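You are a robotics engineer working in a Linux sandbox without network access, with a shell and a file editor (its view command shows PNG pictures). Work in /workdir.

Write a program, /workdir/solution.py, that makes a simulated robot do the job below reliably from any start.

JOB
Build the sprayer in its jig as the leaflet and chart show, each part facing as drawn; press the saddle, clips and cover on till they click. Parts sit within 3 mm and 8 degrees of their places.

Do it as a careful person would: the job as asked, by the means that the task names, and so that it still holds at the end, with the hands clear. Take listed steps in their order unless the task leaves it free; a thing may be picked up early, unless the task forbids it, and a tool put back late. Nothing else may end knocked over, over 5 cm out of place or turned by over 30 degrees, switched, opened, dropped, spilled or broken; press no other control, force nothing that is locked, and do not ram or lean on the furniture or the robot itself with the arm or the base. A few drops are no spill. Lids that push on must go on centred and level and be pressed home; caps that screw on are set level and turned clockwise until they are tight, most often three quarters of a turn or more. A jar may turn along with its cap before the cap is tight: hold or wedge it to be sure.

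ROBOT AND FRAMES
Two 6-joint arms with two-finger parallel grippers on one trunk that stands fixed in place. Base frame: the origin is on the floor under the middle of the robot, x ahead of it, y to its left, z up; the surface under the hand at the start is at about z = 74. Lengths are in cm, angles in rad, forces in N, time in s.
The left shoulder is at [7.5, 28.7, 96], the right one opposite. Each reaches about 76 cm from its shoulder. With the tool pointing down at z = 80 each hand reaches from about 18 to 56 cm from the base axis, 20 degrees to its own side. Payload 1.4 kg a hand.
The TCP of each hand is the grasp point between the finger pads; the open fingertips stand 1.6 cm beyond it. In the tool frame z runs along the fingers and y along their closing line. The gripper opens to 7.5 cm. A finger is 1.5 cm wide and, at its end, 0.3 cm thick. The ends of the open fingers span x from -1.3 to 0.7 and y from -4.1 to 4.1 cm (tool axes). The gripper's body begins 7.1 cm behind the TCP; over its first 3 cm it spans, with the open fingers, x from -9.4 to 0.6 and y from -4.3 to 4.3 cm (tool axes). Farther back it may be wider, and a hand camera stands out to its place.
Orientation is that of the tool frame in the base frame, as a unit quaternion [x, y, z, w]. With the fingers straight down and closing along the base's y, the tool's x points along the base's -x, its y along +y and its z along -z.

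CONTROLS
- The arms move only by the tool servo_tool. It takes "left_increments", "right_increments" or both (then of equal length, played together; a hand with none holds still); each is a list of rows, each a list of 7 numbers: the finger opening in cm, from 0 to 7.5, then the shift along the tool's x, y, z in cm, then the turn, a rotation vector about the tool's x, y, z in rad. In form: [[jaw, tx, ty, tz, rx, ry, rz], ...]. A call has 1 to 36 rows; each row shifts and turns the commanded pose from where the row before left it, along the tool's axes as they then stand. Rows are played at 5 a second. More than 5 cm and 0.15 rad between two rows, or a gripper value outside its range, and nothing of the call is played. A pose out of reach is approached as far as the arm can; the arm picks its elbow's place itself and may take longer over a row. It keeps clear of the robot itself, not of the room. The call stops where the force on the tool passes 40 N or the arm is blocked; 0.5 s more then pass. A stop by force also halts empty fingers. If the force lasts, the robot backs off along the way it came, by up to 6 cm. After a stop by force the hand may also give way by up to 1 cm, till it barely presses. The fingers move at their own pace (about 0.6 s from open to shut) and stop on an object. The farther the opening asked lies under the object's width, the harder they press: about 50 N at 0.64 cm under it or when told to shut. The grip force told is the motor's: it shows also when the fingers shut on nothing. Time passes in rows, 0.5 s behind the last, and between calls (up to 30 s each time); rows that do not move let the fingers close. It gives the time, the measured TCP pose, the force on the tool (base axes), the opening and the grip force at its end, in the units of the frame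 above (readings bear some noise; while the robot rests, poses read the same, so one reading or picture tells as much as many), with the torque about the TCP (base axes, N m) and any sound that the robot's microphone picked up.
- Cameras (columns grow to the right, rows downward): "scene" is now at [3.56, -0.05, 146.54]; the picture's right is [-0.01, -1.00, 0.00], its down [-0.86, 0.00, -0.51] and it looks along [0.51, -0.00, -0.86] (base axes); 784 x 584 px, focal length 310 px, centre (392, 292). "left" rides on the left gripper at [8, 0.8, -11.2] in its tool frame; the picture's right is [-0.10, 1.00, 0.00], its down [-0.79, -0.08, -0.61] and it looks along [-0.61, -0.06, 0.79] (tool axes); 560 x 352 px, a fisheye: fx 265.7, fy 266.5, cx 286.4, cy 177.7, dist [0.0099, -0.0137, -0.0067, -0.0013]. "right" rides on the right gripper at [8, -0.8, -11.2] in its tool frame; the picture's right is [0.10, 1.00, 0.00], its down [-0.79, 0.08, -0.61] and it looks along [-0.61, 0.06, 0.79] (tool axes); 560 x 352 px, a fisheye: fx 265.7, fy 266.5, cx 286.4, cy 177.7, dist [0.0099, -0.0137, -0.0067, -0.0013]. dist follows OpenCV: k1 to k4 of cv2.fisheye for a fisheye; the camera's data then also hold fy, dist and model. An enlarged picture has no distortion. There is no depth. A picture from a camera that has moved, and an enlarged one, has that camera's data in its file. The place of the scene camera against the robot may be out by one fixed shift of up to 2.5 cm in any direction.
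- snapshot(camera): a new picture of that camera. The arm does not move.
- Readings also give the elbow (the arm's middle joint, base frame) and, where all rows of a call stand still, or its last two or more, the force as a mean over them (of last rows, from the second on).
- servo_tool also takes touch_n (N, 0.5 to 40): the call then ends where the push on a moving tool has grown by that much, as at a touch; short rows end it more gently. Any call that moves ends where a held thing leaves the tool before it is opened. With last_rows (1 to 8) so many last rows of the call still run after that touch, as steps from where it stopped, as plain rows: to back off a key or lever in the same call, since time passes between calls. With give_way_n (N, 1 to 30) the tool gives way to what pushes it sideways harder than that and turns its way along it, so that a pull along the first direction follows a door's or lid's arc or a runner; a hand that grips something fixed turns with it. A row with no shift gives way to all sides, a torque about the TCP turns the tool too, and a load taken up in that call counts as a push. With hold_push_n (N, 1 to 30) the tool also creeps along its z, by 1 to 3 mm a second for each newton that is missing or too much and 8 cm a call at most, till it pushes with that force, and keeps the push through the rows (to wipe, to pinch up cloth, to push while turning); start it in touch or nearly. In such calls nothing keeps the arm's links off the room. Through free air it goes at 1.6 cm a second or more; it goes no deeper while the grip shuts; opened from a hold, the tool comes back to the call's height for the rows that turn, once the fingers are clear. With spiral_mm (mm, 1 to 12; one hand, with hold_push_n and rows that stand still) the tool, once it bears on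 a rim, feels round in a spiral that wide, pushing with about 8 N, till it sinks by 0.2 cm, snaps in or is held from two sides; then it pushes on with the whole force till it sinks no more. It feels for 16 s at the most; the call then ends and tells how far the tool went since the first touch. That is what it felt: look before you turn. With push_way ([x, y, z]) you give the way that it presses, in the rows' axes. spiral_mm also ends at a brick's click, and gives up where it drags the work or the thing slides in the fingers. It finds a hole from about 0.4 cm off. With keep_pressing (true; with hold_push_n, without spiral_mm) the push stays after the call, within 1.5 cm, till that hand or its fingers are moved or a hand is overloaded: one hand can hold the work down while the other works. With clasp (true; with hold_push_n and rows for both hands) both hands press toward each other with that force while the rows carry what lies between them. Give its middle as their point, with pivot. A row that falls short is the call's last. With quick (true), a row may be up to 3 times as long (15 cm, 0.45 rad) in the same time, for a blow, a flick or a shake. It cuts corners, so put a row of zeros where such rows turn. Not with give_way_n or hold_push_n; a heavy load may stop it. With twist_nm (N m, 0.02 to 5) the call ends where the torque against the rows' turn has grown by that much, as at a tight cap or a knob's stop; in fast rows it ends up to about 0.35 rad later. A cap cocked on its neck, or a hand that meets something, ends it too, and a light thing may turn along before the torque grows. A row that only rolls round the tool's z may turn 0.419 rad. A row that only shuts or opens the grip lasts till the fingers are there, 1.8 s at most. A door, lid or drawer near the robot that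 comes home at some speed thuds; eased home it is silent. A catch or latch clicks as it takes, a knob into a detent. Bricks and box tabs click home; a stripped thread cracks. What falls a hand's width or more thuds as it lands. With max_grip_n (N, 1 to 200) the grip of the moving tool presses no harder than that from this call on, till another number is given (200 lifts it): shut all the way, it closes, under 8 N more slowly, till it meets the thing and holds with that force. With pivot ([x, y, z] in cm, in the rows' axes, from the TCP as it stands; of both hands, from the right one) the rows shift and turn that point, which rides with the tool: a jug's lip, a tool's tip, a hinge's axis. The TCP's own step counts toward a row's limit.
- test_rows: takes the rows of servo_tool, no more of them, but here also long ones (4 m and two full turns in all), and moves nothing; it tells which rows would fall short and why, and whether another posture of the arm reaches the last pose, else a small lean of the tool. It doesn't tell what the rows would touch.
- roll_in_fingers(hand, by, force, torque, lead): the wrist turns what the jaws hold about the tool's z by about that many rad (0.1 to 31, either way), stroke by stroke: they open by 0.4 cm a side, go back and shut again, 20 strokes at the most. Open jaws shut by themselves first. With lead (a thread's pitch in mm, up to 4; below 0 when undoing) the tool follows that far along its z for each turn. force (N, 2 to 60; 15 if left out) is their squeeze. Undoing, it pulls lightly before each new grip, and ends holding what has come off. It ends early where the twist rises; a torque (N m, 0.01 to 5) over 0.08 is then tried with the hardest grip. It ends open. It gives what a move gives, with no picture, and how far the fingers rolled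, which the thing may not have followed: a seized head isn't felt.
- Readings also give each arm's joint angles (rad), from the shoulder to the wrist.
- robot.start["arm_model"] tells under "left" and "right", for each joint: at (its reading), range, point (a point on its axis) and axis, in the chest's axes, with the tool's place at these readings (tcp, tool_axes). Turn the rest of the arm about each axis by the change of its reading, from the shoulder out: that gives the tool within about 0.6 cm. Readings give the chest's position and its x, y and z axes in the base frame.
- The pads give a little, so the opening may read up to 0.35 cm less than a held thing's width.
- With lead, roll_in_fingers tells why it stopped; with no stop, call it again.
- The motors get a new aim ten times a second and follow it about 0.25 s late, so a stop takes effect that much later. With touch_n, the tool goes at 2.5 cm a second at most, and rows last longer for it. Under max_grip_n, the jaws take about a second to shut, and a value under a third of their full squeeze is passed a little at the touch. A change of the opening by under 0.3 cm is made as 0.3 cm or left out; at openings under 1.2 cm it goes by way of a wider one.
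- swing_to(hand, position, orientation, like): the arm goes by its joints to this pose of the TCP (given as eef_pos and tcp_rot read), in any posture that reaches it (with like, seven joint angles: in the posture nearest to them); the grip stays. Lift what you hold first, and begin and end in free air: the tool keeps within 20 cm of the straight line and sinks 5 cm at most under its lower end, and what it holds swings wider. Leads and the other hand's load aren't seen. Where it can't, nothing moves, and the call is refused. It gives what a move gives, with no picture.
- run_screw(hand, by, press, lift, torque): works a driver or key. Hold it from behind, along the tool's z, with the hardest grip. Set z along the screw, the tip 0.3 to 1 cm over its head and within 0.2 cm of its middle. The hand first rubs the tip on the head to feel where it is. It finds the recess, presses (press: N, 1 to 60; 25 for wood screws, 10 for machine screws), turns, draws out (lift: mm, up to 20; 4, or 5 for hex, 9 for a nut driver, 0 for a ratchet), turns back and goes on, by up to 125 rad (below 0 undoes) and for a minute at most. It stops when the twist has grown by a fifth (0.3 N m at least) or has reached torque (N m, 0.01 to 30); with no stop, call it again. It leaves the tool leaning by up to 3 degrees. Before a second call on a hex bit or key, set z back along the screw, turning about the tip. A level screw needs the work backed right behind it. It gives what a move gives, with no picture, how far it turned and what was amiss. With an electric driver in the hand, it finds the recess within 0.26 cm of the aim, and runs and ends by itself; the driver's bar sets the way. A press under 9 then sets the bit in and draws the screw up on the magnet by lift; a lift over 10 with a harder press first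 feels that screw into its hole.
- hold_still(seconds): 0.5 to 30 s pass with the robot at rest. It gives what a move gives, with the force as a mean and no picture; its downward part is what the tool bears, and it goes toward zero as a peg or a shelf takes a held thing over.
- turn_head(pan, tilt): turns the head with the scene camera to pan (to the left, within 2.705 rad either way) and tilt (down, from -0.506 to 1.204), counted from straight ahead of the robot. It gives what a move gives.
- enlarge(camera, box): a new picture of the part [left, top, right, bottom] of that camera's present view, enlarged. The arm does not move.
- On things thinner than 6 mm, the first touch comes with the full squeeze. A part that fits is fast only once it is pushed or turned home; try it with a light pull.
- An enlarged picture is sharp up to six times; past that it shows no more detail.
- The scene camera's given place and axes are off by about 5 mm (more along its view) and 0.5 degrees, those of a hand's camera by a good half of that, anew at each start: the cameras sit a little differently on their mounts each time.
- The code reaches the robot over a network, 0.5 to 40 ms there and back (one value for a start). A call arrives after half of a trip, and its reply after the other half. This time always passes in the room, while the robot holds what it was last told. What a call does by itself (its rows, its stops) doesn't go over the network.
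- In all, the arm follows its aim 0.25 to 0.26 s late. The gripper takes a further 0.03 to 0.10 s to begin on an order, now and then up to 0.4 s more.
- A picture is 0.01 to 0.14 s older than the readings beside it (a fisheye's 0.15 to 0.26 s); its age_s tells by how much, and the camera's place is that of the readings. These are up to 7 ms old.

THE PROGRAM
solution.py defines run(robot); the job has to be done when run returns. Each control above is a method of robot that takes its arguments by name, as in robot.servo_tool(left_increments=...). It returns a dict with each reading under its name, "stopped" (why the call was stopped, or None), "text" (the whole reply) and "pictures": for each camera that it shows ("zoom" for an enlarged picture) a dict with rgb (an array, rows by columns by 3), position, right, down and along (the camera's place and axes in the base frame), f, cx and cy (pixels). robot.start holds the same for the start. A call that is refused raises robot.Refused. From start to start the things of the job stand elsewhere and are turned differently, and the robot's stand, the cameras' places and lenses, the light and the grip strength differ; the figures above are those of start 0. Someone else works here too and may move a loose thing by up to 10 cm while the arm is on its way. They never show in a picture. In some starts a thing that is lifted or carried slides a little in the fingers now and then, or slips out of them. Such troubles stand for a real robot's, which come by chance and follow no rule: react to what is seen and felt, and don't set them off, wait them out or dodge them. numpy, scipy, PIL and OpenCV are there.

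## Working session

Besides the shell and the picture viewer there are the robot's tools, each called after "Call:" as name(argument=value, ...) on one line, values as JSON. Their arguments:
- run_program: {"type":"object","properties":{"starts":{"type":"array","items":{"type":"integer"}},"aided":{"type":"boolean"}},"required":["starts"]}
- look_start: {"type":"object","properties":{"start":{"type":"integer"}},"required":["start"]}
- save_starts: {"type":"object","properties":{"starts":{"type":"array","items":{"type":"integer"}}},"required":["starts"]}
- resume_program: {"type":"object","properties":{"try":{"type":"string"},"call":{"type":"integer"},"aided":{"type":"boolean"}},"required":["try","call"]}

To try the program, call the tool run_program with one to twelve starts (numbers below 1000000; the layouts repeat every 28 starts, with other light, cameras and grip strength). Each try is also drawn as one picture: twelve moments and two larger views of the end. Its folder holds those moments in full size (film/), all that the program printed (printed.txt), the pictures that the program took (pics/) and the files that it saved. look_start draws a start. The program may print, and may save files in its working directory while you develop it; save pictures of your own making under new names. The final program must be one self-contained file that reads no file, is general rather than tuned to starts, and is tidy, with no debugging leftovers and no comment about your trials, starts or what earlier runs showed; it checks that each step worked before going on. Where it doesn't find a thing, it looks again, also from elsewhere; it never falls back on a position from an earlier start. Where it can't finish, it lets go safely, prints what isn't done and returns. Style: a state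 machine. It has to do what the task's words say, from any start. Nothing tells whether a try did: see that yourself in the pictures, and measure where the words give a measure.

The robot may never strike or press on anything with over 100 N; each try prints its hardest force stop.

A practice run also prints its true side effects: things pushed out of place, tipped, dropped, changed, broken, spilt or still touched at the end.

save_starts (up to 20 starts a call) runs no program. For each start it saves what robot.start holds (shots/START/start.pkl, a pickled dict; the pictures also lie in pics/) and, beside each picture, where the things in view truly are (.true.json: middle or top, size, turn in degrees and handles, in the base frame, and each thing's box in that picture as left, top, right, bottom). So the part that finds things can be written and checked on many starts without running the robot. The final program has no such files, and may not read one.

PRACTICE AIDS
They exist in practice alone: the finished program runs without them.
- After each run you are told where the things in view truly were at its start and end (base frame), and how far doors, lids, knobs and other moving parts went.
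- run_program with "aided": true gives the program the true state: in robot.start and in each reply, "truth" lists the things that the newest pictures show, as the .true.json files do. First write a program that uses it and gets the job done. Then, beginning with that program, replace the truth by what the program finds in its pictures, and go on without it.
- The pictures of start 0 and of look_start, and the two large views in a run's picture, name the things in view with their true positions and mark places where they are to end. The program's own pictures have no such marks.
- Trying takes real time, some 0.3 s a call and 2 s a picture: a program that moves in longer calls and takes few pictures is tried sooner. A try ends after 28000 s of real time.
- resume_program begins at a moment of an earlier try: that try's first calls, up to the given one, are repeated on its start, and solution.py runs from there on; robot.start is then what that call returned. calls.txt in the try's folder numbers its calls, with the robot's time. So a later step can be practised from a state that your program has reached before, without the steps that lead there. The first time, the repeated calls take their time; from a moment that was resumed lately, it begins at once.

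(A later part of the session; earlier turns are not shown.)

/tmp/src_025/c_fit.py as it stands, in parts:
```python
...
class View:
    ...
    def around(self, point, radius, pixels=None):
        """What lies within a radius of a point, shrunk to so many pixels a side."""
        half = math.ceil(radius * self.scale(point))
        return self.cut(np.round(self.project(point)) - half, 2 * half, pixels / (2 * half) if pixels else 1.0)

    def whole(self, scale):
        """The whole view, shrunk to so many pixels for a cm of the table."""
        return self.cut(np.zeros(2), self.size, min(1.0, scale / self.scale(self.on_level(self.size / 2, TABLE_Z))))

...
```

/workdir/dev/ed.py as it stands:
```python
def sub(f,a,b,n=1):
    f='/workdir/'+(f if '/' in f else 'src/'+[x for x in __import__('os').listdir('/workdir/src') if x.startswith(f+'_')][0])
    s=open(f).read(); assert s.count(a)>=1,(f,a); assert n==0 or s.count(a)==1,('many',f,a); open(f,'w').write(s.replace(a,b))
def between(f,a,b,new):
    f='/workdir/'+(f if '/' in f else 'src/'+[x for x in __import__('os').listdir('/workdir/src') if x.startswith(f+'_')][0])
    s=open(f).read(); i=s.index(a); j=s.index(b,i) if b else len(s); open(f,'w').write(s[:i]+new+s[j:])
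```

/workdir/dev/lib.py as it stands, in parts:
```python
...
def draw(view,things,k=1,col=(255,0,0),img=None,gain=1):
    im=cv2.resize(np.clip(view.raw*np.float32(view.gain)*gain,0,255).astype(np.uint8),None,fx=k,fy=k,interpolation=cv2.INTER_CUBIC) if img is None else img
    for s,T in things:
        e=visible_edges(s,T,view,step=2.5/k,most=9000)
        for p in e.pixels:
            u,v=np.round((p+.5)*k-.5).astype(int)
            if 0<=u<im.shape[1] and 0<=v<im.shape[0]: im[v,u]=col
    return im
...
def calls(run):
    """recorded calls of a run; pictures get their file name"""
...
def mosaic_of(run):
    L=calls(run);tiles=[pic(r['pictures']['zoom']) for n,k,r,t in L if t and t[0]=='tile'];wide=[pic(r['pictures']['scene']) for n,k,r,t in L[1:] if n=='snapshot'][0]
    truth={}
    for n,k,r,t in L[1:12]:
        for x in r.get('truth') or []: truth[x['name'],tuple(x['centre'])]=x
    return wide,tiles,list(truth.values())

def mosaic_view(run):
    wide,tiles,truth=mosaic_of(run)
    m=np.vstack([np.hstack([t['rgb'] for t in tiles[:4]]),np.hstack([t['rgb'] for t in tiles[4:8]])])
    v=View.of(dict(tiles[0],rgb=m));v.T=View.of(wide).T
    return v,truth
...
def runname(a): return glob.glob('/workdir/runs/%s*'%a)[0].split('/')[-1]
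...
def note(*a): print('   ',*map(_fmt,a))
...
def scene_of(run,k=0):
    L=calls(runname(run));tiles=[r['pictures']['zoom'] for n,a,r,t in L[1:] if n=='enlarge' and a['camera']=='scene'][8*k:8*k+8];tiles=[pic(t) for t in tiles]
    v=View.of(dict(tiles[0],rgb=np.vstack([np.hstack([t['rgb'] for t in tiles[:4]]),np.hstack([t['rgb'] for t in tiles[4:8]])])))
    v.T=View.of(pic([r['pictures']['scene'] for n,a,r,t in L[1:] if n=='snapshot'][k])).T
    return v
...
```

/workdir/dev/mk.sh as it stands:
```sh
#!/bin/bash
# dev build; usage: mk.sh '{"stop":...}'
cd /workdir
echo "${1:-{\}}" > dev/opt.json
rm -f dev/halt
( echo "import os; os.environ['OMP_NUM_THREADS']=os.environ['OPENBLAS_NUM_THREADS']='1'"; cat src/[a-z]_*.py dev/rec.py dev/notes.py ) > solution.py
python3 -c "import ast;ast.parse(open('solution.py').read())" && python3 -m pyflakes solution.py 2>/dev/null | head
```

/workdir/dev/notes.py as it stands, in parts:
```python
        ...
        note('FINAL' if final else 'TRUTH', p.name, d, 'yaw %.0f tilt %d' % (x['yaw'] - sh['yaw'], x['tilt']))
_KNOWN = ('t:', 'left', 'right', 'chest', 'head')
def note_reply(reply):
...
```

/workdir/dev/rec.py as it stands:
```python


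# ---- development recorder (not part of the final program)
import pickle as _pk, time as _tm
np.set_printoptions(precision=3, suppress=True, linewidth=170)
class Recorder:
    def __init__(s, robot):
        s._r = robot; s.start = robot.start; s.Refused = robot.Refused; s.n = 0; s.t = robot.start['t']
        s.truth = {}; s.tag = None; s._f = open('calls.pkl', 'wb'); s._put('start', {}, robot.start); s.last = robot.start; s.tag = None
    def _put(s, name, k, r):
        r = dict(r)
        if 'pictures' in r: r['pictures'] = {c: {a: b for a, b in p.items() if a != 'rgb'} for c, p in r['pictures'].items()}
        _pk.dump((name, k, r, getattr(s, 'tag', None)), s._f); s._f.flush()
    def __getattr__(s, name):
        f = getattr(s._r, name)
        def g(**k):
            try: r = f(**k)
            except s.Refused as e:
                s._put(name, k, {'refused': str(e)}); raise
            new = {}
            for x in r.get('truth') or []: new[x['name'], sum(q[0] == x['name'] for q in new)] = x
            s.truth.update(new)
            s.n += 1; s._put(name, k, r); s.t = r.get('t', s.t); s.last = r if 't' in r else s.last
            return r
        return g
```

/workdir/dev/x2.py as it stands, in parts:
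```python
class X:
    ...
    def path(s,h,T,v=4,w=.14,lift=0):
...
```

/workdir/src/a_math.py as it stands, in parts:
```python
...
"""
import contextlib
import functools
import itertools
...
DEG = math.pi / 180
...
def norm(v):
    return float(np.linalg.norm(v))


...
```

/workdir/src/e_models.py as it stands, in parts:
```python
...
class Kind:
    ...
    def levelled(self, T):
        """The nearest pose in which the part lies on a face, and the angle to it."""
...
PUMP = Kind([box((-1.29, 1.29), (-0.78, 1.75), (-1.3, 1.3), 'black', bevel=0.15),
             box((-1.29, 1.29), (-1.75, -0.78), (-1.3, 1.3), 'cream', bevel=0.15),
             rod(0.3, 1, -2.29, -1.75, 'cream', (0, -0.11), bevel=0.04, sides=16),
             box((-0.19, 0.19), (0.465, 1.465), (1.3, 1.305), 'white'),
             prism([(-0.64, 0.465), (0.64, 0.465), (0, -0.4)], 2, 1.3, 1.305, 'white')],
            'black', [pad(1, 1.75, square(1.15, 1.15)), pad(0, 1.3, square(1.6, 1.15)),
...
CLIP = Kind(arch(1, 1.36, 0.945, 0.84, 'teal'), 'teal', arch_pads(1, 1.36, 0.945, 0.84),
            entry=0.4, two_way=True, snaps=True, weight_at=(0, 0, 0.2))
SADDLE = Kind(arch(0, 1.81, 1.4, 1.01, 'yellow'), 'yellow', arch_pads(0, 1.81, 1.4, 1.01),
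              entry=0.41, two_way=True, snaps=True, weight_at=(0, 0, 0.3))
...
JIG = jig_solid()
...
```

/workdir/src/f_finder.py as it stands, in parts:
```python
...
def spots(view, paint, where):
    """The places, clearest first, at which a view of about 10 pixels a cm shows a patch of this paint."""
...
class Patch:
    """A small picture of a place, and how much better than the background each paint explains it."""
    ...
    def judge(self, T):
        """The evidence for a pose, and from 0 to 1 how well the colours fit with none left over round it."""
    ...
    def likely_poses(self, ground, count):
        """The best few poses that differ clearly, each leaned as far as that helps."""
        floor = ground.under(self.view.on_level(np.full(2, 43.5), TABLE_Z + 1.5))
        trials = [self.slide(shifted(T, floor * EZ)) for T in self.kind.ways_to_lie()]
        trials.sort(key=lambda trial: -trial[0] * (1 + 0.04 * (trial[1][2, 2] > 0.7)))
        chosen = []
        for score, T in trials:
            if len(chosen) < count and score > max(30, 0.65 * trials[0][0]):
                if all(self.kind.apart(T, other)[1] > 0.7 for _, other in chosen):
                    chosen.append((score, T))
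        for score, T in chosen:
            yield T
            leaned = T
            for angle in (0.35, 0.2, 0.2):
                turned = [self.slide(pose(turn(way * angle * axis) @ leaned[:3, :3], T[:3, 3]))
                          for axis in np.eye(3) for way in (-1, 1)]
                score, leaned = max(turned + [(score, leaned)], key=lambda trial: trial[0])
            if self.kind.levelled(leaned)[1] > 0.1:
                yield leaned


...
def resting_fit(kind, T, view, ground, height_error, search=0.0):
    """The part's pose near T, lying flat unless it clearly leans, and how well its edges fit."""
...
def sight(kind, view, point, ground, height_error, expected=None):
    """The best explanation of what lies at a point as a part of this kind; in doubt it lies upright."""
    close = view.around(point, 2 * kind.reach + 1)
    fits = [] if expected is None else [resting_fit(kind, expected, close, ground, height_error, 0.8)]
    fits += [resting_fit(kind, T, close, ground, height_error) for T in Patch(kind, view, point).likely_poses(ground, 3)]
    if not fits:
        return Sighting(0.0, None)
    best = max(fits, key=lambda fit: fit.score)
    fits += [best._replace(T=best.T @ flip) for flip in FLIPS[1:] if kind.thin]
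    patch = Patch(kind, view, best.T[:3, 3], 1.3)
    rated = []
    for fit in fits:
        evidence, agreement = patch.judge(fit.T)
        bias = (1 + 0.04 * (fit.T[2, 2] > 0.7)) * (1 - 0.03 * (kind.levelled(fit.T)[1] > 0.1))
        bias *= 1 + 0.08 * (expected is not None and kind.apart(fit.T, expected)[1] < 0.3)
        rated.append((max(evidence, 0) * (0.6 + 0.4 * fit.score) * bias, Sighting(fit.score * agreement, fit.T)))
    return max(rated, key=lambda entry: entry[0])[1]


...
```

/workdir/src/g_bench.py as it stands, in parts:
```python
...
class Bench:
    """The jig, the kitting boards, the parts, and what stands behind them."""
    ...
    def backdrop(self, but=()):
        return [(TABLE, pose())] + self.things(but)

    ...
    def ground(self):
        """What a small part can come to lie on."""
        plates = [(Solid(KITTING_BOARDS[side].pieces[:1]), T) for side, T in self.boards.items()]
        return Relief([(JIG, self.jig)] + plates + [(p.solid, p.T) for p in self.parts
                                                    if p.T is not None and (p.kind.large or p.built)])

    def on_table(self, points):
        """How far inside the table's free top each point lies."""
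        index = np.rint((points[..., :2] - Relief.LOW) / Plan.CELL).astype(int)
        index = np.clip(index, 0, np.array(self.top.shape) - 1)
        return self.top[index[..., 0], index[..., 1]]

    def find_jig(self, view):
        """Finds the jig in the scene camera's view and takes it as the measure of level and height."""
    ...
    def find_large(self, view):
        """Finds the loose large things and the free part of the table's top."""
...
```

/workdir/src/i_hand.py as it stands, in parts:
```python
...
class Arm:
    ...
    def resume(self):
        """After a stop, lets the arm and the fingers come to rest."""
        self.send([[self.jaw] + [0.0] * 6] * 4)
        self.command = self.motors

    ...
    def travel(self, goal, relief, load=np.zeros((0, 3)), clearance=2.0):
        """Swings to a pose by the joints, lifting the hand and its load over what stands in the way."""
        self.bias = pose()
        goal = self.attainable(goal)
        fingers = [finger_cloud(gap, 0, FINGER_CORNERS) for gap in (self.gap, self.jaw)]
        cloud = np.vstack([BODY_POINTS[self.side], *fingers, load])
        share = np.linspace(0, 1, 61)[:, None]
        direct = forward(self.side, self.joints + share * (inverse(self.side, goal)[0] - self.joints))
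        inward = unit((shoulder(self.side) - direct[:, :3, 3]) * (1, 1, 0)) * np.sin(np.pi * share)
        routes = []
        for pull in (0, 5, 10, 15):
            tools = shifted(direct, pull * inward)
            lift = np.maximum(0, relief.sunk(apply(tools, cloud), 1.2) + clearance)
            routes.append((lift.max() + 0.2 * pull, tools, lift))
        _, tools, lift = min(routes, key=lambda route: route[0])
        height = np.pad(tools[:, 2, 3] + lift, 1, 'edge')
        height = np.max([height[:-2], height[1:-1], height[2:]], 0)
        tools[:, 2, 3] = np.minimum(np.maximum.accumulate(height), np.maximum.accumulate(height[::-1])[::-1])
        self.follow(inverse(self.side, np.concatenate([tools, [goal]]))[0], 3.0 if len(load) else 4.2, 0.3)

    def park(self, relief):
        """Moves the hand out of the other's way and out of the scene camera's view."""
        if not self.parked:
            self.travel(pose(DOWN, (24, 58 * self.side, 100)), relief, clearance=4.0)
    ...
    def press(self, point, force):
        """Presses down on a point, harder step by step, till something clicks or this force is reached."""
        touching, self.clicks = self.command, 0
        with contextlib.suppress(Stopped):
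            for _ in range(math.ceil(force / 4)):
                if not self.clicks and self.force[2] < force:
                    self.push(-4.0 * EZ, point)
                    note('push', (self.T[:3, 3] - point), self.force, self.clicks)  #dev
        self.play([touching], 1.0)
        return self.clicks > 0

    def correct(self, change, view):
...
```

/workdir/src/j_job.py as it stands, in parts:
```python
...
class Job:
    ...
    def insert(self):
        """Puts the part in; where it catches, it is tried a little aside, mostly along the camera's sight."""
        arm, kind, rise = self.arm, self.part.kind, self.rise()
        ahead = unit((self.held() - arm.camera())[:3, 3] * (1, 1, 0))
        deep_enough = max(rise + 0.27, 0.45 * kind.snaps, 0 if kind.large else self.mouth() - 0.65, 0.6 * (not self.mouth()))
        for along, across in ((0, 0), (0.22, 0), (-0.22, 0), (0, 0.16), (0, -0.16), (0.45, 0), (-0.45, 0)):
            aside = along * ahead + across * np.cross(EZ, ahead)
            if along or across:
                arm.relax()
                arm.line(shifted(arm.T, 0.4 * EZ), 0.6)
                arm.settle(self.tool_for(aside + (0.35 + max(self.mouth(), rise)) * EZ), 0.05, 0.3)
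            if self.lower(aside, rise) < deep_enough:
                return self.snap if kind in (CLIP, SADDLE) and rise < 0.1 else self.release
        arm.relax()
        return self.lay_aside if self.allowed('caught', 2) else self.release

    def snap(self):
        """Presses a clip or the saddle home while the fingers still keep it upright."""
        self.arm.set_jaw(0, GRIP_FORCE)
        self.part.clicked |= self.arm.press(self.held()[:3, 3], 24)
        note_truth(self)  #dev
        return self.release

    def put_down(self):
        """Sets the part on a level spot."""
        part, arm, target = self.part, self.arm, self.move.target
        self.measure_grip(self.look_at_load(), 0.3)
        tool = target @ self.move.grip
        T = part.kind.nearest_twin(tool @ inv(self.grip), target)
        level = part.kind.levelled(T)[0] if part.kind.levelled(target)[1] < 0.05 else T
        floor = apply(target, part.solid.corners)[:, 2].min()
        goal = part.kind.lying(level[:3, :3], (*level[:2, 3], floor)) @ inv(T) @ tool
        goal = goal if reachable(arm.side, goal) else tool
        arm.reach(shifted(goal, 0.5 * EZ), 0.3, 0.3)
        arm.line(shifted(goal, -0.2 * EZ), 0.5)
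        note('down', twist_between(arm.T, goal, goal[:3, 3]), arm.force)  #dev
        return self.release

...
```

```bash
cd /workdir; cat /tmp/find.txt; cat dev/lg.sh; cut -c1-150 runs/026_start3/log.txt | grep -v "base \|  step\|align \[" | head -150
```

```text
Traceback (most recent call last):
  File "/workdir/dev/t_find.py", line 25, in <module>
    v,truth=mosaic_view(run);b=Bench();t=time.time();b.find_jig(v);b.survey(v);print(run,round(time.time()-t),end='')
            ~~~~~~~~~~~^^^^^
  File "/workdir/dev/lib.py", line 81, in mosaic_view
    m=np.vstack([np.hstack([t['rgb'] for t in tiles[:4]]),np.hstack([t['rgb'] for t in tiles[4:8]])])
                 ~~~~~~~~~^^^^^^^^^^^^^^^^^^^^^^^^^^^^^^^
ValueError: need at least one array to concatenate
#!/bin/bash
# lg.sh RUN from to [extra-filter]
awk -v a=$2 -v b=$3 '/^[0-9]/{n=$1} n>=a&&n<=b' /workdir/runs/$1*/log.txt | grep -v " step \|^[0-9]* t=.* \(choose\|carry\|grasp\|approach\|plan\|release\|accept\) ${4:+\|$4}" | sed 's/ real=[0-9]*//; s/ s-\?[0-9.]*%//; s/^    */ /; s/-0\.00\+ /0 /g; s/\([0-9]\.[0-9]\)0\([] ]\)/\1\2/g; s/\b0\.\([0-9]\)/.\1/g' | cut -c1-130
573 t=830 real=651 accept control board
573 t=830 real=651 choose control board
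573 t=830 real=651 plan far cell clip
    R w2.7 c9.7 [27.21 -35.08 76.16] t22 az158 r0 sl18.7 -> [35.00 -29.89 76.96] t23 az90 r0 sl21.8 table
573 t=830 real=652 approach far cell clip
    575 sight 0.67 [-0.33 0.31 0.13] [-0.00 0.10 0.10]  s-1.3%
    577 sight 0.54 [0.044 -0.020 0.040] [-0.20 0.30 0.10]  s-1.1%
    reach [0.24 -0.03 0.15] [0.10 -0.40 -0.10] open 1.80
585 t=847 real=666 grasp far cell clip
    gap 2.67 2.72 F [-0.90 0.10 0.30]
    588 held 0.67 [0.085 -0.010 -0.037] [0.40 0.20 -1.30] n186 s-1.0%
588 t=851 real=670 carry far cell clip
589 t=854 real=672 put_down far cell clip
    590 held 0.76 [-0.002 0.001 -0.002] [0.10 -0.00 0.20] n184 s-0.9%
    down [0.062 -0.015 0.021 -0.001 -0.005 -0.000] [-1.40 0.00 3.30]
592 t=858 real=677 release far cell clip
    released 3.57 [-0.24 0.15 -0.24]
    TRUTH far cell clip [11.87 -26.04 -3.92] yaw 139 tilt 90
596 t=863 real=681 relocate far cell clip
    597 sight 0.60 [-0.12 0.12 0.10] [-0.20 -0.00 0.20]  s-0.7%
597 t=863 real=682 choose far cell clip
597 t=863 real=682 plan far cell clip
    R w2.7 c4.9 [34.78 -28.35 77.05] t38 az-89 r0 sl18.8 -> [42.88 5.48 79.78] t53 az1 r0 sl14.1 seat
597 t=863 real=683 approach far cell clip
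    599 sight 0.64 [0.15 -0.01 0.03] [0.00 -0.20 0.40]  s0.2%
    601 sight 0.52 [0.012 -0.056 0.031] [-0.10 -0.70 -0.10]  s-0.8%
    reach [-0.07 -0.03 -0.21] [0.00 0.10 1.20] open 1.80
609 t=881 real=696 grasp far cell clip
    gap 2.52 2.72 F [0.40 0.30 0.00]
    612 held 0.69 [0.015 0.009 -0.066] [-0.10 0.40 0.00] n187 s-0.6%
612 t=885 real=701 carry far cell clip
613 t=891 real=705 align far cell clip
    614 held 0.66 [0.021 -0.009 -0.023] [0.60 1.60 0.40] n185 s-0.5%
    620 held 0.65 [0.003 -0.000 -0.008] [0.10 -0.00 0.10] n174 s-0.6%
621 t=897 real=715 insert far cell clip
      push [0.10 0.02 0.22] [-0.50 0.00 2.20]
      push [0.07 0.03 0.18] [-0.30 0.50 3.90]
    631 held 0.61 [0.022 0.014 0.031] [-0.30 0.10 -0.70] n104 s-0.3%
    inserted rise 0.00 [-0.03 -0.02 0.19]
631 t=909 real=732 snap far cell clip
    push [-1.40 -0.08 1.03] [0.10 0.60 7.70] 0
    push [-1.50 -0.18 0.88] [1.10 -0.20 10.80] 0
    push [-1.62 -0.29 0.66] [0.10 0.50 14.20] 0
    REPLY 919.80 stopped in row 8 (right hand): the arm was blocked; the commanded pose is now the measured one ['stops so far', 'pictures'] ['stops s
    REPLY 921.70 None ['stops so far', 'pictures'] ['stops so far: 1']
    TRUTH far cell clip [0.07 0.16 0.18] yaw 182 tilt 20
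637 t=922 real=746 release far cell clip
    REPLY 923.20 None ['stops so far', 'pictures'] ['stops so far: 1']
    REPLY 924.30 None ['stops so far', 'pictures'] ['stops so far: 1']
    released 3.48 [-0.29 -0.03 -0.19]
    REPLY 926.20 None ['stops so far', 'pictures'] ['stops so far: 1']
    REPLY 928.10 None ['stops so far', 'pictures'] ['stops so far: 1']
    TRUTH far cell clip [0.07 0.06 0.18] yaw 180 tilt 0
641 t=928 real=753 check far cell clip
    REPLY 934.70 None ['stops so far', 'pictures'] ['stops so far: 1']
    646 placed0 0.55 [-0.14 0.01 0.06] [-0.20 8.60 0.30] n308 s-1.2%
    CHECK far cell clip 0.15 8.56
646 t=935 real=763 mend far cell clip
646 t=935 real=763 press far cell clip
    REPLY 940.30 None ['stops so far', 'pictures'] ['stops so far: 1']
    STOPPED Stopped(None) gap 5.97 [0.60 0.80 -0.50]
647 t=940 real=766 recover far cell clip
    REPLY 941.60 None ['stops so far', 'pictures'] ['stops so far: 1']
    REPLY 943.60 None ['stops so far', 'pictures'] ['stops so far: 1']
649 t=944 real=768 choose far cell clip
649 t=944 real=768 check far cell clip
    REPLY 948.60 None ['stops so far', 'pictures'] ['stops so far: 1']
    REPLY 955.70 None ['stops so far', 'pictures'] ['stops so far: 1']
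    655 placed0 0.67 [-0.02 -0.01 0.10] [0.10 0.90 -0.60] n315 s-1.9%
    CHECK far cell clip 0.11 1.06
655 t=956 real=781 press far cell clip
    REPLY 961.90 None ['stops so far', 'pictures'] ['stops so far: 1']
    REPLY 966.40 None ['stops so far', 'pictures'] ['stops so far: 1']
    press left [44.42 5.39 81.19] t15 az-105 r0 sl7.5
    REPLY 968.60 None ['stops so far', 'pictures'] ['stops so far: 1']
    REPLY 969.50 None ['stops so far', 'pictures'] ['stops so far: 1']
    REPLY 970.40 None ['stops so far', 'pictures'] ['stops so far: 1']
    REPLY 972.00 None ['stops so far', 'pictures'] ['stops so far: 1']
    touch [-0.09 -0.02 0.14] [-5.60 3.00 0.00]
    REPLY 973.70 None ['stops so far', 'pictures'] ['stops so far: 1']
    push [-0.09 -0.10 1.77] [-0.40 0.20 4.90] 0
    REPLY 975.40 None ['stops so far', 'pictures'] ['stops so far: 1']
    push [-0.13 -0.07 1.66] [-0.60 0.10 9.30] 0
    REPLY 977.10 None ['stops so far', 'pictures'] ['stops so far: 1']
    push [-0.15 -0.09 1.62] [1.90 -0.30 12.60] 0
    REPLY 978.80 None ['stops so far', 'pictures'] ['stops so far: 1']
    push [-0.20 -0.10 1.52] [-0.70 -0.20 15.10] 0
    REPLY 980.50 None ['heard', 'stops so far', 'pictures'] ['heard: snap', 'stops so far: 1']
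    push [-0.22 -0.08 1.38] [-0.30 -0.40 19.40] 1
    REPLY 983.30 None ['stops so far', 'pictures'] ['stops so far: 1']
    REPLY 985.00 None ['stops so far', 'pictures'] ['stops so far: 1']
    TRUTH far cell clip [0.070 0.061 -0.017] yaw 180 tilt 0
    REPLY 986.30 None ['stops so far', 'pictures'] ['stops so far: 1']
671 t=986 real=812 check far cell clip
    REPLY 993.40 None ['stops so far', 'pictures'] ['stops so far: 1']
    676 placed0 0.73 [0.003 -0.005 0.016] [-0.20 -0.00 -0.80] n276 s-1.0%
    CHECK far cell clip 0.02 0.86
676 t=993 real=823 accept far cell clip
    FINAL far cell clip [0.070 0.061 -0.017] yaw 180 tilt 0
676 t=993 real=823 choose far cell clip
676 t=993 real=823 plan near cell clip
    R w2.7 c9.7 [56.53 -20.32 76.26] t15 az-40 r0 sl3.2 -> [35.00 -30.44 77.06] t15 az90 r0 sl24.0 table
676 t=993 real=824 approach near cell clip
    REPLY 999.30 None ['stops so far', 'pictures'] ['stops so far: 1']
    REPLY 1003.30 None ['stops so far', 'pictures'] ['stops so far: 1']
    679 sight 0.82 [-0.08 -0.12 0.08] [-0.20 0.00 -0.40]  s-0.6%
    REPLY 1005.70 None ['stops so far', 'pictures'] ['stops so far: 1']
    681 sight 0.62 [-0.002 0.034 0.013] [-0.30 0.00 0.10]  s-0.3%
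    REPLY 1006.70 None ['stops so far', 'pictures'] ['stops so far: 1']
    REPLY 1007.60 None ['stops so far', 'pictures'] ['stops so far: 1']
    REPLY 1008.60 None ['stops so far', 'pictures'] ['stops so far: 1']
    REPLY 1009.50 None ['stops so far', 'pictures'] ['stops so far: 1']
    REPLY 1010.40 None ['stops so far', 'pictures'] ['stops so far: 1']
    REPLY 1011.30 None ['stops so far', 'pictures'] ['stops so far: 1']
    REPLY 1013.00 None ['stops so far', 'pictures'] ['stops so far: 1']
    REPLY 1014.00 None ['stops so far', 'pictures'] ['stops so far: 1']
    REPLY 1014.90 None ['stops so far', 'pictures'] ['stops so far: 1']
    REPLY 1015.80 None ['stops so far', 'pictures'] ['stops so far: 1']
    REPLY 1016.70 None ['stops so far', 'pictures'] ['stops so far: 1']
    REPLY 1017.60 None ['stops so far', 'pictures'] ['stops so far: 1']
    reach [0.11 -0.03 0.02] [-2.20 -0.20 -0.20] open 1.80
693 t=1018 real=844 grasp near cell clip
    REPLY 1020.00 None ['stops so far', 'pictures'] ['stops so far: 1']
    gap 2.61 2.72 F [-0.90 1.10 -0.30]
    REPLY 1021.70 None ['stops so far', 'pictures'] ['stops so far: 1']
    696 held 0.80 [0.038 0.030 0.008] [-0.40 0.00 -0.30] n183 s0.0%
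696 t=1022 real=848 carry near cell clip
    REPLY 1027.00 None ['stops so far', 'pictures'] ['stops so far: 1']
697 t=1027 real=852 put_down near cell clip
    698 held 0.72 [0.002 -0.003 -0.023] [0.20 0.20 0.10] n185 s-0.2%
    REPLY 1028.10 None ['stops so far', 'pictures'] ['stops so far: 1']
    REPLY 1029.60 None ['stops so far', 'pictures'] ['stops so far: 1']
    down [-0.015 -0.035 -0.000 -0.002 -0.001 0.002] [0.00 -0.60 3.30]
700 t=1030 real=856 release near cell clip
    REPLY 1030.40 None ['stops so far', 'pictures'] ['stops so far: 1']
    REPLY 1031.70 None ['stops so far', 'pictures'] ['stops so far: 1']
    released 3.51 [-0.018 0.000 -0.040]
    REPLY 1033.60 None ['stops so far', 'pictures'] ['stops so far: 1']
    REPLY 1035.30 None ['stops so far', 'pictures'] ['stops so far: 1']
    TRUTH near cell clip [3.08 0.06 -0.02] yaw 180 tilt 0
704 t=1035 real=859 relocate near cell clip
    705 sight 0.73 [-0.028 -0.028 0.036] [-0.10 -0.10 0.20]  s-1.0%
705 t=1035 real=861 choose near cell clip
705 t=1035 real=861 plan near cell clip
    R w2.7 c4.9 [34.95 -28.93 77.01] t37 az-90 r0 sl18.8 -> [39.88 5.42 79.77] t53 az1 r0 sl15.6 seat
705 t=1035 real=861 approach near cell clip
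    REPLY 1039.10 None ['stops so far', 'pictures'] ['stops so far: 1']
    707 sight 0.65 [-0.018 0.039 0.071] [-0.20 0.00 0.60]  s0.2%
    REPLY 1041.20 None ['stops so far', 'pictures'] ['stops so far: 1']
    709 sight 0.48 [0.049 -0.051 0.030] [-0.10 -0.30 -0.10]  s-0.8%
```

```bash
cd /workdir; sed -i "s/_KNOWN = ('t:', 'left', 'right', 'chest', 'head')/_KNOWN = ('t:', 'left', 'right', 'chest', 'head', 'stops so far', 'pictures')/" dev/notes.py; dev/lg.sh 026 709 900 'REPLY.*None .*.stops so far., .pictures.\] \[.stops\|base\|align \[\|sight\|held' | cut -c1-110; sed -n 72,112p dev/lib.py
```

```text
 gap 2.38 2.72 F [.7 -.1 -.6]
717 t=1055 align near cell clip
725 t=1061 insert near cell clip
 push [.13 .05 .19] [.5 .9 1.3]
 push [-.03 -.11 -.04] [-.7 -.4 2.6]
 inserted rise .0 [-.09 -.01 .2]
736 t=1075 snap near cell clip
 push [-1.79 -.07 1.23] [-.7 .1 6.4] 0
 push [-1.9 -.11 1.13] [-.7 -.1 11.0] 0
 push [-1.96 -.21 .99] [-1.2 -.7 14.9] 0
 REPLY 1085.4 stopped in row 8 (right hand): the arm was blocked; the commanded pose is now the measured one [
 TRUTH near cell clip [.18 -.04 .18] yaw 183 tilt 25
 released 3.51 [-.57 -.38 -.64]
 TRUTH near cell clip [.21 .14 .18] yaw 179 tilt 0
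746 t=1094 check near cell clip
 751 placed0 .65 [-.02 .02 .14] [-.3 .6 -.5] n270
 CHECK near cell clip .14 .78
751 t=1101 press near cell clip
 STOPPED Stopped(None) gap 6.03 [.4 -.3 -.7]
752 t=1107 recover near cell clip
754 t=1110 check near cell clip
 760 placed0 .59 [-.02 .0 .11] [-.1 .5 -.5] n312
 CHECK near cell clip .11 .70
760 t=1122 press near cell clip
 press left [41.41 5.35 81.18] t15 az-105 r0 sl10.0
 touch [.03 -.02 .13] [1.3 -1.0 3.3]
 push [-.03 -.09 1.76] [-.1 -.1 6.2] 0
 push [-.09 -.16 1.71] [2.7 -1.0 9.0] 0
 push [-.12 -.14 1.6] [-.6 -.4 14.1] 0
 REPLY 1145.3 None ['heard', 'stops so far', 'pictures'] ['heard: snap', 'stops so far: 2']
 push [-.15 -.12 1.45] [-.1 .5 17.2] 1
 TRUTH near cell clip [.11 .05 -.02] yaw 180 tilt 0
775 t=1151 check near cell clip
 780 placed0 .73 [-.002 0 .015] [0 -.5 .2] n270
 CHECK near cell clip .01 .52
 FINAL near cell clip [.11 .05 -.02] yaw 180 tilt 0
 L w3.6 c10.1 [30.3 9.39 76.28] t7 az172 r0 sl15.1 -> [41.03 29.13 76.27] t8 az75 r0 sl19.4 table
 reach [.017 -.048 -.031] [1.0 -.1 -.6] open 1.80
 gap 3.54 3.62 F [-.1 .5 .3]
794 t=1178 put_down motor saddle
 down [-.11 .03 -.03 .0 .0 -.0] [-.8 -.5 2.7]
 released 4.44 [.12 -.02 .01]
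 TRUTH motor saddle [-9.65 24.63 -3.96] yaw 164 tilt 90
801 t=1186 relocate motor saddle
 L w3.6 c5.0 [41.42 30.0 76.01] t38 az-104 r0 sl9.7 -> [52.22 6.2 79.66] t53 az-89 r0 sl8.3 seat
 reach [.13 .04 -.01] [.5 -.5 -.3] open 1.80
 gap 3.31 3.62 F [.5 .7 .1]
817 t=1214 align motor saddle
826 t=1221 insert motor saddle
 push [.04 -.08 .42] [-1.4 -.1 1.8]
 push [.02 -.07 .38] [.4 -.9 2.9]
 inserted rise .0 [.09 -.02 .45]
834 t=1231 snap motor saddle
 push [-.08 1.28 1.59] [-.1 .5 6.7] 0
 push [-.16 1.34 1.47] [-.6 .7 10.8] 0
 push [-.37 1.59 .93] [-.8 1.0 13.3] 0
 push [-.43 1.64 .83] [.7 .1 18.6] 0
 push [-.63 1.75 .57] [.4 1.2 21.3] 0
 REPLY 1246.0 stopped in row 8 (left hand): the arm was blocked; the commanded pose is now the measured one ['
 TRUTH motor saddle [.0 .06 .24] yaw 180 tilt 22
 released 4.38 [-.6 .48 -.76]
 TRUTH motor saddle [.02 .16 .14] yaw 180 tilt 18
846 t=1254 check motor saddle
 851 placed0 .66 [-.09 .17 .14] [-15.3 -.5 .5] n356
 CHECK motor saddle .24 15.27
851 t=1259 mend motor saddle
851 t=1259 press motor saddle
 press left [52.29 5.32 81.46] t15 az-28 r7 sl2.7
 touch [-.41 .71 -.41] [.6 .1 1.2]
 push [-.31 .76 1.2] [-2.5 1.6 3.7] 0
 push [-.37 .84 1.11] [1.0 -1.2 8.4] 0
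 push [-.48 .9 1.02] [1.4 -.2 12.8] 0
 push [-.53 .94 .91] [.2 .4 16.2] 0
 push [-.6 .98 .83] [-.4 -.3 19.3] 0
 push [-.8 1.07 .64] [-1.1 .4 22.0] 0
 push [-.95 1.21 .43] [-.6 -1.3 26.2] 0
 REPLY 1291.8 stopped in row 7 (left hand): the arm was blocked (hand on something outside); the commanded pos
 TRUTH motor saddle [.0 .06 .14] yaw 182 tilt 0
872 t=1296 check motor saddle
 877 placed0 .84 [-.02 -.01 .15] [-.1 -.1 1.9] n356
 CHECK motor saddle .15 1.88
877 t=1302 press motor saddle
 press left [52.2 4.85 81.47] t20 az15 r0 sl3.0
 touch [-.12 .09 .06] [.9 -.8 4.0]
 push [-.23 .07 1.63] [.6 .3 7.1] 0
 push [-.34 .09 1.5] [-2.0 .3 9.7] 0
 REPLY 1324.2 None ['heard', 'stops so far', 'pictures'] ['heard: snap', 'stops so far: 4']
 push [-.32 .07 1.34] [-1.9 .9 13.1] 1
 TRUTH motor saddle [.1 .06 .04] yaw 181 tilt 0
893 t=1330 check motor saddle
 898 placed0 .87 [-.001 .003 .035] [.5 -.3 1.3] n365
 CHECK motor saddle .03 1.43
 FINAL motor saddle [.1 .06 .04] yaw 181 tilt 0
def mosaic_of(run):
    L=calls(run);tiles=[pic(r['pictures']['zoom']) for n,k,r,t in L if t and t[0]=='tile'];wide=[pic(r['pictures']['scene']) for n,k,r,t in L[1:] if n=='snapshot'][0]
    truth={}
    for n,k,r,t in L[1:12]:
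        for x in r.get('truth') or []: truth[x['name'],tuple(x['centre'])]=x
    return wide,tiles,list(truth.values())

def mosaic_view(run):
    wide,tiles,truth=mosaic_of(run)
    m=np.vstack([np.hstack([t['rgb'] for t in tiles[:4]]),np.hstack([t['rgb'] for t in tiles[4:8]])])
    v=View.of(dict(tiles[0],rgb=m));v.T=View.of(wide).T
    return v,truth
import glob
def runname(a): return glob.glob('/workdir/runs/%s*'%a)[0].split('/')[-1]
def fits(run):
    f=open('/workdir/runs/%s/fits.pkl'%runname(run),'rb');L=[]
    while True:
        try:L.append(pickle.load(f))
        except EOFError:return L
class Recorder: pass
_tm=time;_pk=pickle
exec(open('/workdir/dev/notes.py').read())
def note(*a): print('   ',*map(_fmt,a))
def state(run,n):
    fs=sorted(_g.glob('/workdir/runs/%s/states/*.pkl'%runname(run)))
    return load_state([f for f in fs if int(f[-9:-4])<=n][-1],None)[0]
def offs(run): return int(open('/workdir/runs/%s/log.txt'%runname(run)).read().split()[0])
_C={}
def view_of(run,n,what=None):
    """the view of a logged fit, and its record"""
    run=runname(run)
    if run not in _C:_C[run]=calls(run),fits(run)
    L,F=_C[run];f=[f for f in F if f[0]==n and what in(None,f[1])][0]
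    v=View.of(pic(L[n-offs(run)][2]['pictures']['zoom']));v.T=f[6];v.others=[(TABLE,pose()),(hand_solid(max(f[10],0)),f[9])]
    return v,f
def scene_of(run,k=0):
    L=calls(runname(run));tiles=[r['pictures']['zoom'] for n,a,r,t in L[1:] if n=='enlarge' and a['camera']=='scene'][8*k:8*k+8];tiles=[pic(t) for t in tiles]
    v=View.of(dict(tiles[0],rgb=np.vstack([np.hstack([t['rgb'] for t in tiles[:4]]),np.hstack([t['rgb'] for t in tiles[4:8]])])))
    v.T=View.of(pic([r['pictures']['scene'] for n,a,r,t in L[1:] if n=='snapshot'][k])).T
    return v
class Replay:
```

```bash
cd /workdir; cat > /tmp/e3.py <<'EOF'
import sys; sys.path.insert(0,'/workdir/dev')
from ed import *
between('j','    def snap(self):','    def put_down(self):','')
sub('j',"return self.snap if kind in (CLIP, SADDLE) and rise < 0.1 else self.release","return self.release")
sub('i','''        with contextlib.suppress(Stopped):
            for _''','''        try:
            for _''')
sub('i','''self.force, self.clicks)  #dev
''','''self.force, self.clicks)  #dev
        except Stopped:
            self.resume()
''')
sub('a','import contextlib\n','')
sub('i','''3.0 if len(load) else 4.2, 0.3)
''','''3.0 if len(load) else 4.2, 0.3)
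        if norm((self.T - goal)[:3, 3]) > 1.0:
            note('TRAVEL MISS', (self.T - goal)[:3, 3])  #dev
            self.resume()
''')
between('dev/lib.py','def mosaic_of(run):','import glob\ndef runname','''def mosaic_view(run,k=0):
    L=calls(runname(run));truth={}
    for n,a,r,t in [c for c in L[1:] if c[0]=='enlarge' and c[1]['camera']=='scene'][8*k:8*k+8]:
        for x in r.get('truth') or []: truth[x['name'],tuple(x['centre'])]=x
    return scene_of(run,k),list(truth.values())
''')
EOF
python3 /tmp/e3.py; dev/mk.sh; timeout 500 python3 dev/t_find.py 025_start16 025_start2 025_start4 025_start9 025_start10 025_start3
```

```text
025_start16 17  offset [1.01  0.242 0.002] | water pump None  | pump motor [ 0.4  0.6 -0.5]  
025_start2 18  offset [-0.113 -1.133  0.003] 
025_start4 17  offset [1.194 0.394 0.01 ] 
025_start9 17  offset [-0.997  0.441  0.007] 
025_start10 16  offset [-0.952 -0.552  0.002] | inlet valve [-0.5  0.4  0. ]  | inline filter [-0.5  0.4 -0. ]  
025_start3 16  offset [-0.621 -0.146  0.004] 
```

```bash
cd /workdir; cat > /tmp/p.py <<'EOF'
import sys;sys.path.insert(0,'/workdir/dev')
from lib import *
v,truth=mosaic_view('025_start16');b=Bench();b.find_jig(v);v.T=b.jig@b.scene_camera;b.find_large(v);v.others=b.backdrop()
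x=[x for x in truth if 'water' in x['name']][0];print(x, b.jig[:3,3])
c=np.array(x['centre'])+(1,.24,0)
print('on table',b.on_table(c))
small=v.whole(10.5)
pts=spots(small,PUMP.paint,lambda p:np.ones(len(p),bool));d=np.linalg.norm(pts[:,:2]-c[:2],axis=1);print(len(pts),d.argmin(),pts[d.argmin()],b.on_table(pts[d.argmin()]))
pts=spots(small,PUMP.paint,lambda p:b.on_table(p)>0);print(len(pts))
print(sight(PUMP,v,c,b.ground(),.05))
w=v.around(c,12);im=draw(w,[(JIG,b.jig)])
t=cv2.resize(((b.top>0)*255).astype(np.uint8),None,fx=1.5,fy=1.5)
im=cv2.resize(np.asarray(im),(400,400))
out=np.zeros((max(400,t.shape[0]),400+t.shape[1],3),np.uint8);out[:400,:400]=im[...,::-1];out[:t.shape[0],400:]=t[::-1,::-1,None]
cv2.imwrite('/tmp/a.png',out)
EOF
python3 /tmp/p.py
```

```text
{'name': 'water pump', 'centre': [73.4, 6.8, 75.9], 'size': [4.0, 2.6, 2.6], 'yaw': 41.0, 'tilt': 19, 'foot_top_z': [73.9, 77.9]} [61.805 -2.786 75.   ]
on table 4.202
70 4 [74.329  6.88  75.3  ] 4.202
46
Sighting(quality=np.float64(0.11695647352961873), T=array([[-0.349, -0.238,  0.907, 75.507],
       [-0.89 , -0.22 , -0.4  ,  6.902],
       [ 0.294, -0.946, -0.135, 76.172],
       [ 0.   ,  0.   ,  0.   ,  1.   ]]))
```

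View /tmp/a.png

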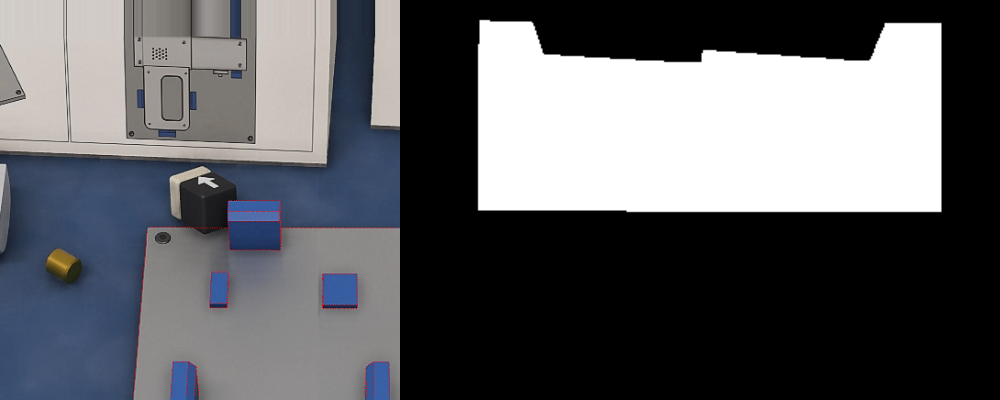

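```bash
cd /workdir; cat >> /tmp/p.py <<'EOF'
g=b.ground();P=Patch(PUMP,v,pts[np.linalg.norm(pts[:,:2]-c[:2],axis=1).argmin()])
close=v.around(c,2*PUMP.reach+1)
for T in P.likely_poses(g,8):
    f=resting_fit(PUMP,T,close,g,.05);pp=Patch(PUMP,v,f.T[:3,3],1.3)
    print(T[2,:3].round(2),round(math.atan2(T[1,0],T[0,0])/DEG-90),'->',f.T[2,:3].round(2),round(math.atan2(f.T[1,0],f.T[0,0])/DEG-90),f.T[:3,3].round(1),round(f.score,2),np.round(pp.judge(f.T),2))
EOF
python3 /tmp/p.py | tail -16
```

```text
       [ 0.   ,  0.   ,  0.   ,  1.   ]]))
[ 0. -1.  0.] -225 -> [-0. -1. -0.] -225 [77.4  7.3 75.8] 0.14 [3526.6     0.42]
[ 0.11 -0.99 -0.11] -225 -> [-0. -1.  0.] -231 [76.7  6.8 75.7] 0.14 [3428.45    0.49]
[ 0. -1.  0.] -135 -> [-0. -1.  0.] -132 [77.5  7.3 75.8] 0.12 [3565.46    0.41]
[-0.11 -0.99 -0.11] -135 -> [-0. -1.  0.] -137 [76.9  6.8 75.7] 0.14 [3500.24    0.48]
[ 0. -1.  0.] -45 -> [ 0. -1. -0.] -44 [77.4  7.4 75.7] 0.1 [3412.81    0.39]
[-0.24 -0.94  0.24] -55 -> [-0.45 -0.83  0.32] -50 [76.5  6.7 76.2] 0.18 [3425.56    0.51]
[0. 0. 1.] 0 -> [-0.  0.  1.] -6 [76.5  6.9 75.3] 0.24 [3324.89    0.52]
[ 0. -1.  0.] 45 -> [ 0. -1.  0.] 39 [77.8  7.5 75.8] 0.13 [3391.94    0.39]
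[ 0.14 -0.98  0.14] 44 -> [ 0. -1. -0.] 50 [77.4  7.3 75.7] 0.15 [3407.13    0.39]
[0. 0. 1.] 60 -> [0.22 0.27 0.94] 38 [75.1  6.9 75.3] 0.95 [3745.18    0.76]
[0.3  0.17 0.94] 47 -> [0.22 0.28 0.93] 37 [74.4  6.9 75.9] 0.94 [3594.19    0.74]
[-0.  0. -1.] -135 -> [-0.2   0.23 -0.95] -142 [75.   6.9 75.3] 0.96 [3616.93    0.73]
[-0.24  0.24 -0.94] -148 -> [-0.21  0.27 -0.94] -143 [74.4  6.9 75.9] 0.94 [3452.33    0.71]
[1. 0. 0.] 45 -> [ 0.95  0.23 -0.2 ] -91 [75.   6.9 75.3] 0.96 [3610.73    0.73]
[ 0.99  0.08 -0.14] -116 -> [ 0.94  0.26 -0.21] -90 [74.4  6.8 75.9] 0.96 [3441.14    0.71]
```

```bash
cd /workdir; cat > /tmp/e4.py <<'EOF'
import sys; sys.path.insert(0,'/workdir/dev')
from ed import *
sub('f','''        for score, T in chosen:
            yield T
            leaned = T''','''        for score, T in chosen:
            leaned = T''')
sub('f','''            if self.kind.levelled(leaned)[1] > 0.1:
                yield leaned
''','''            yield [T, leaned] if self.kind.levelled(leaned)[1] > 0.1 else [T]
''')
sub('f','"""The best few poses that differ clearly, each leaned as far as that helps."""','"""The best few poses that differ clearly, each also leaned where that helps."""')
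sub('f','''    fits += [resting_fit(kind, T, close, ground, height_error) for T in Patch(kind, view, point).likely_poses(ground, 3)]
''','''    for rank, poses in enumerate(Patch(kind, view, point).likely_poses(ground, 8)):
        fits += [resting_fit(kind, T, close, ground, height_error) for T in poses]
        if rank > 1 and max(fit.score for fit in fits) > 0.5:
            break
''')
EOF
python3 /tmp/e4.py; dev/mk.sh; timeout 500 python3 dev/t_find.py 025_start16 025_start2 025_start10
```

```text
025_start16 22  offset [1.013 0.242 0.002] | water pump [ 0.8  0.1 -0.7]  | pump motor [ 0.4  0.6 -0.5]  
025_start2 22  offset [-0.113 -1.133  0.003] 
025_start10 20  offset [-0.952 -0.552  0.002] | inlet valve [-0.5  0.4  0. ]  | inline filter [-0.5  0.4 -0. ]  
```

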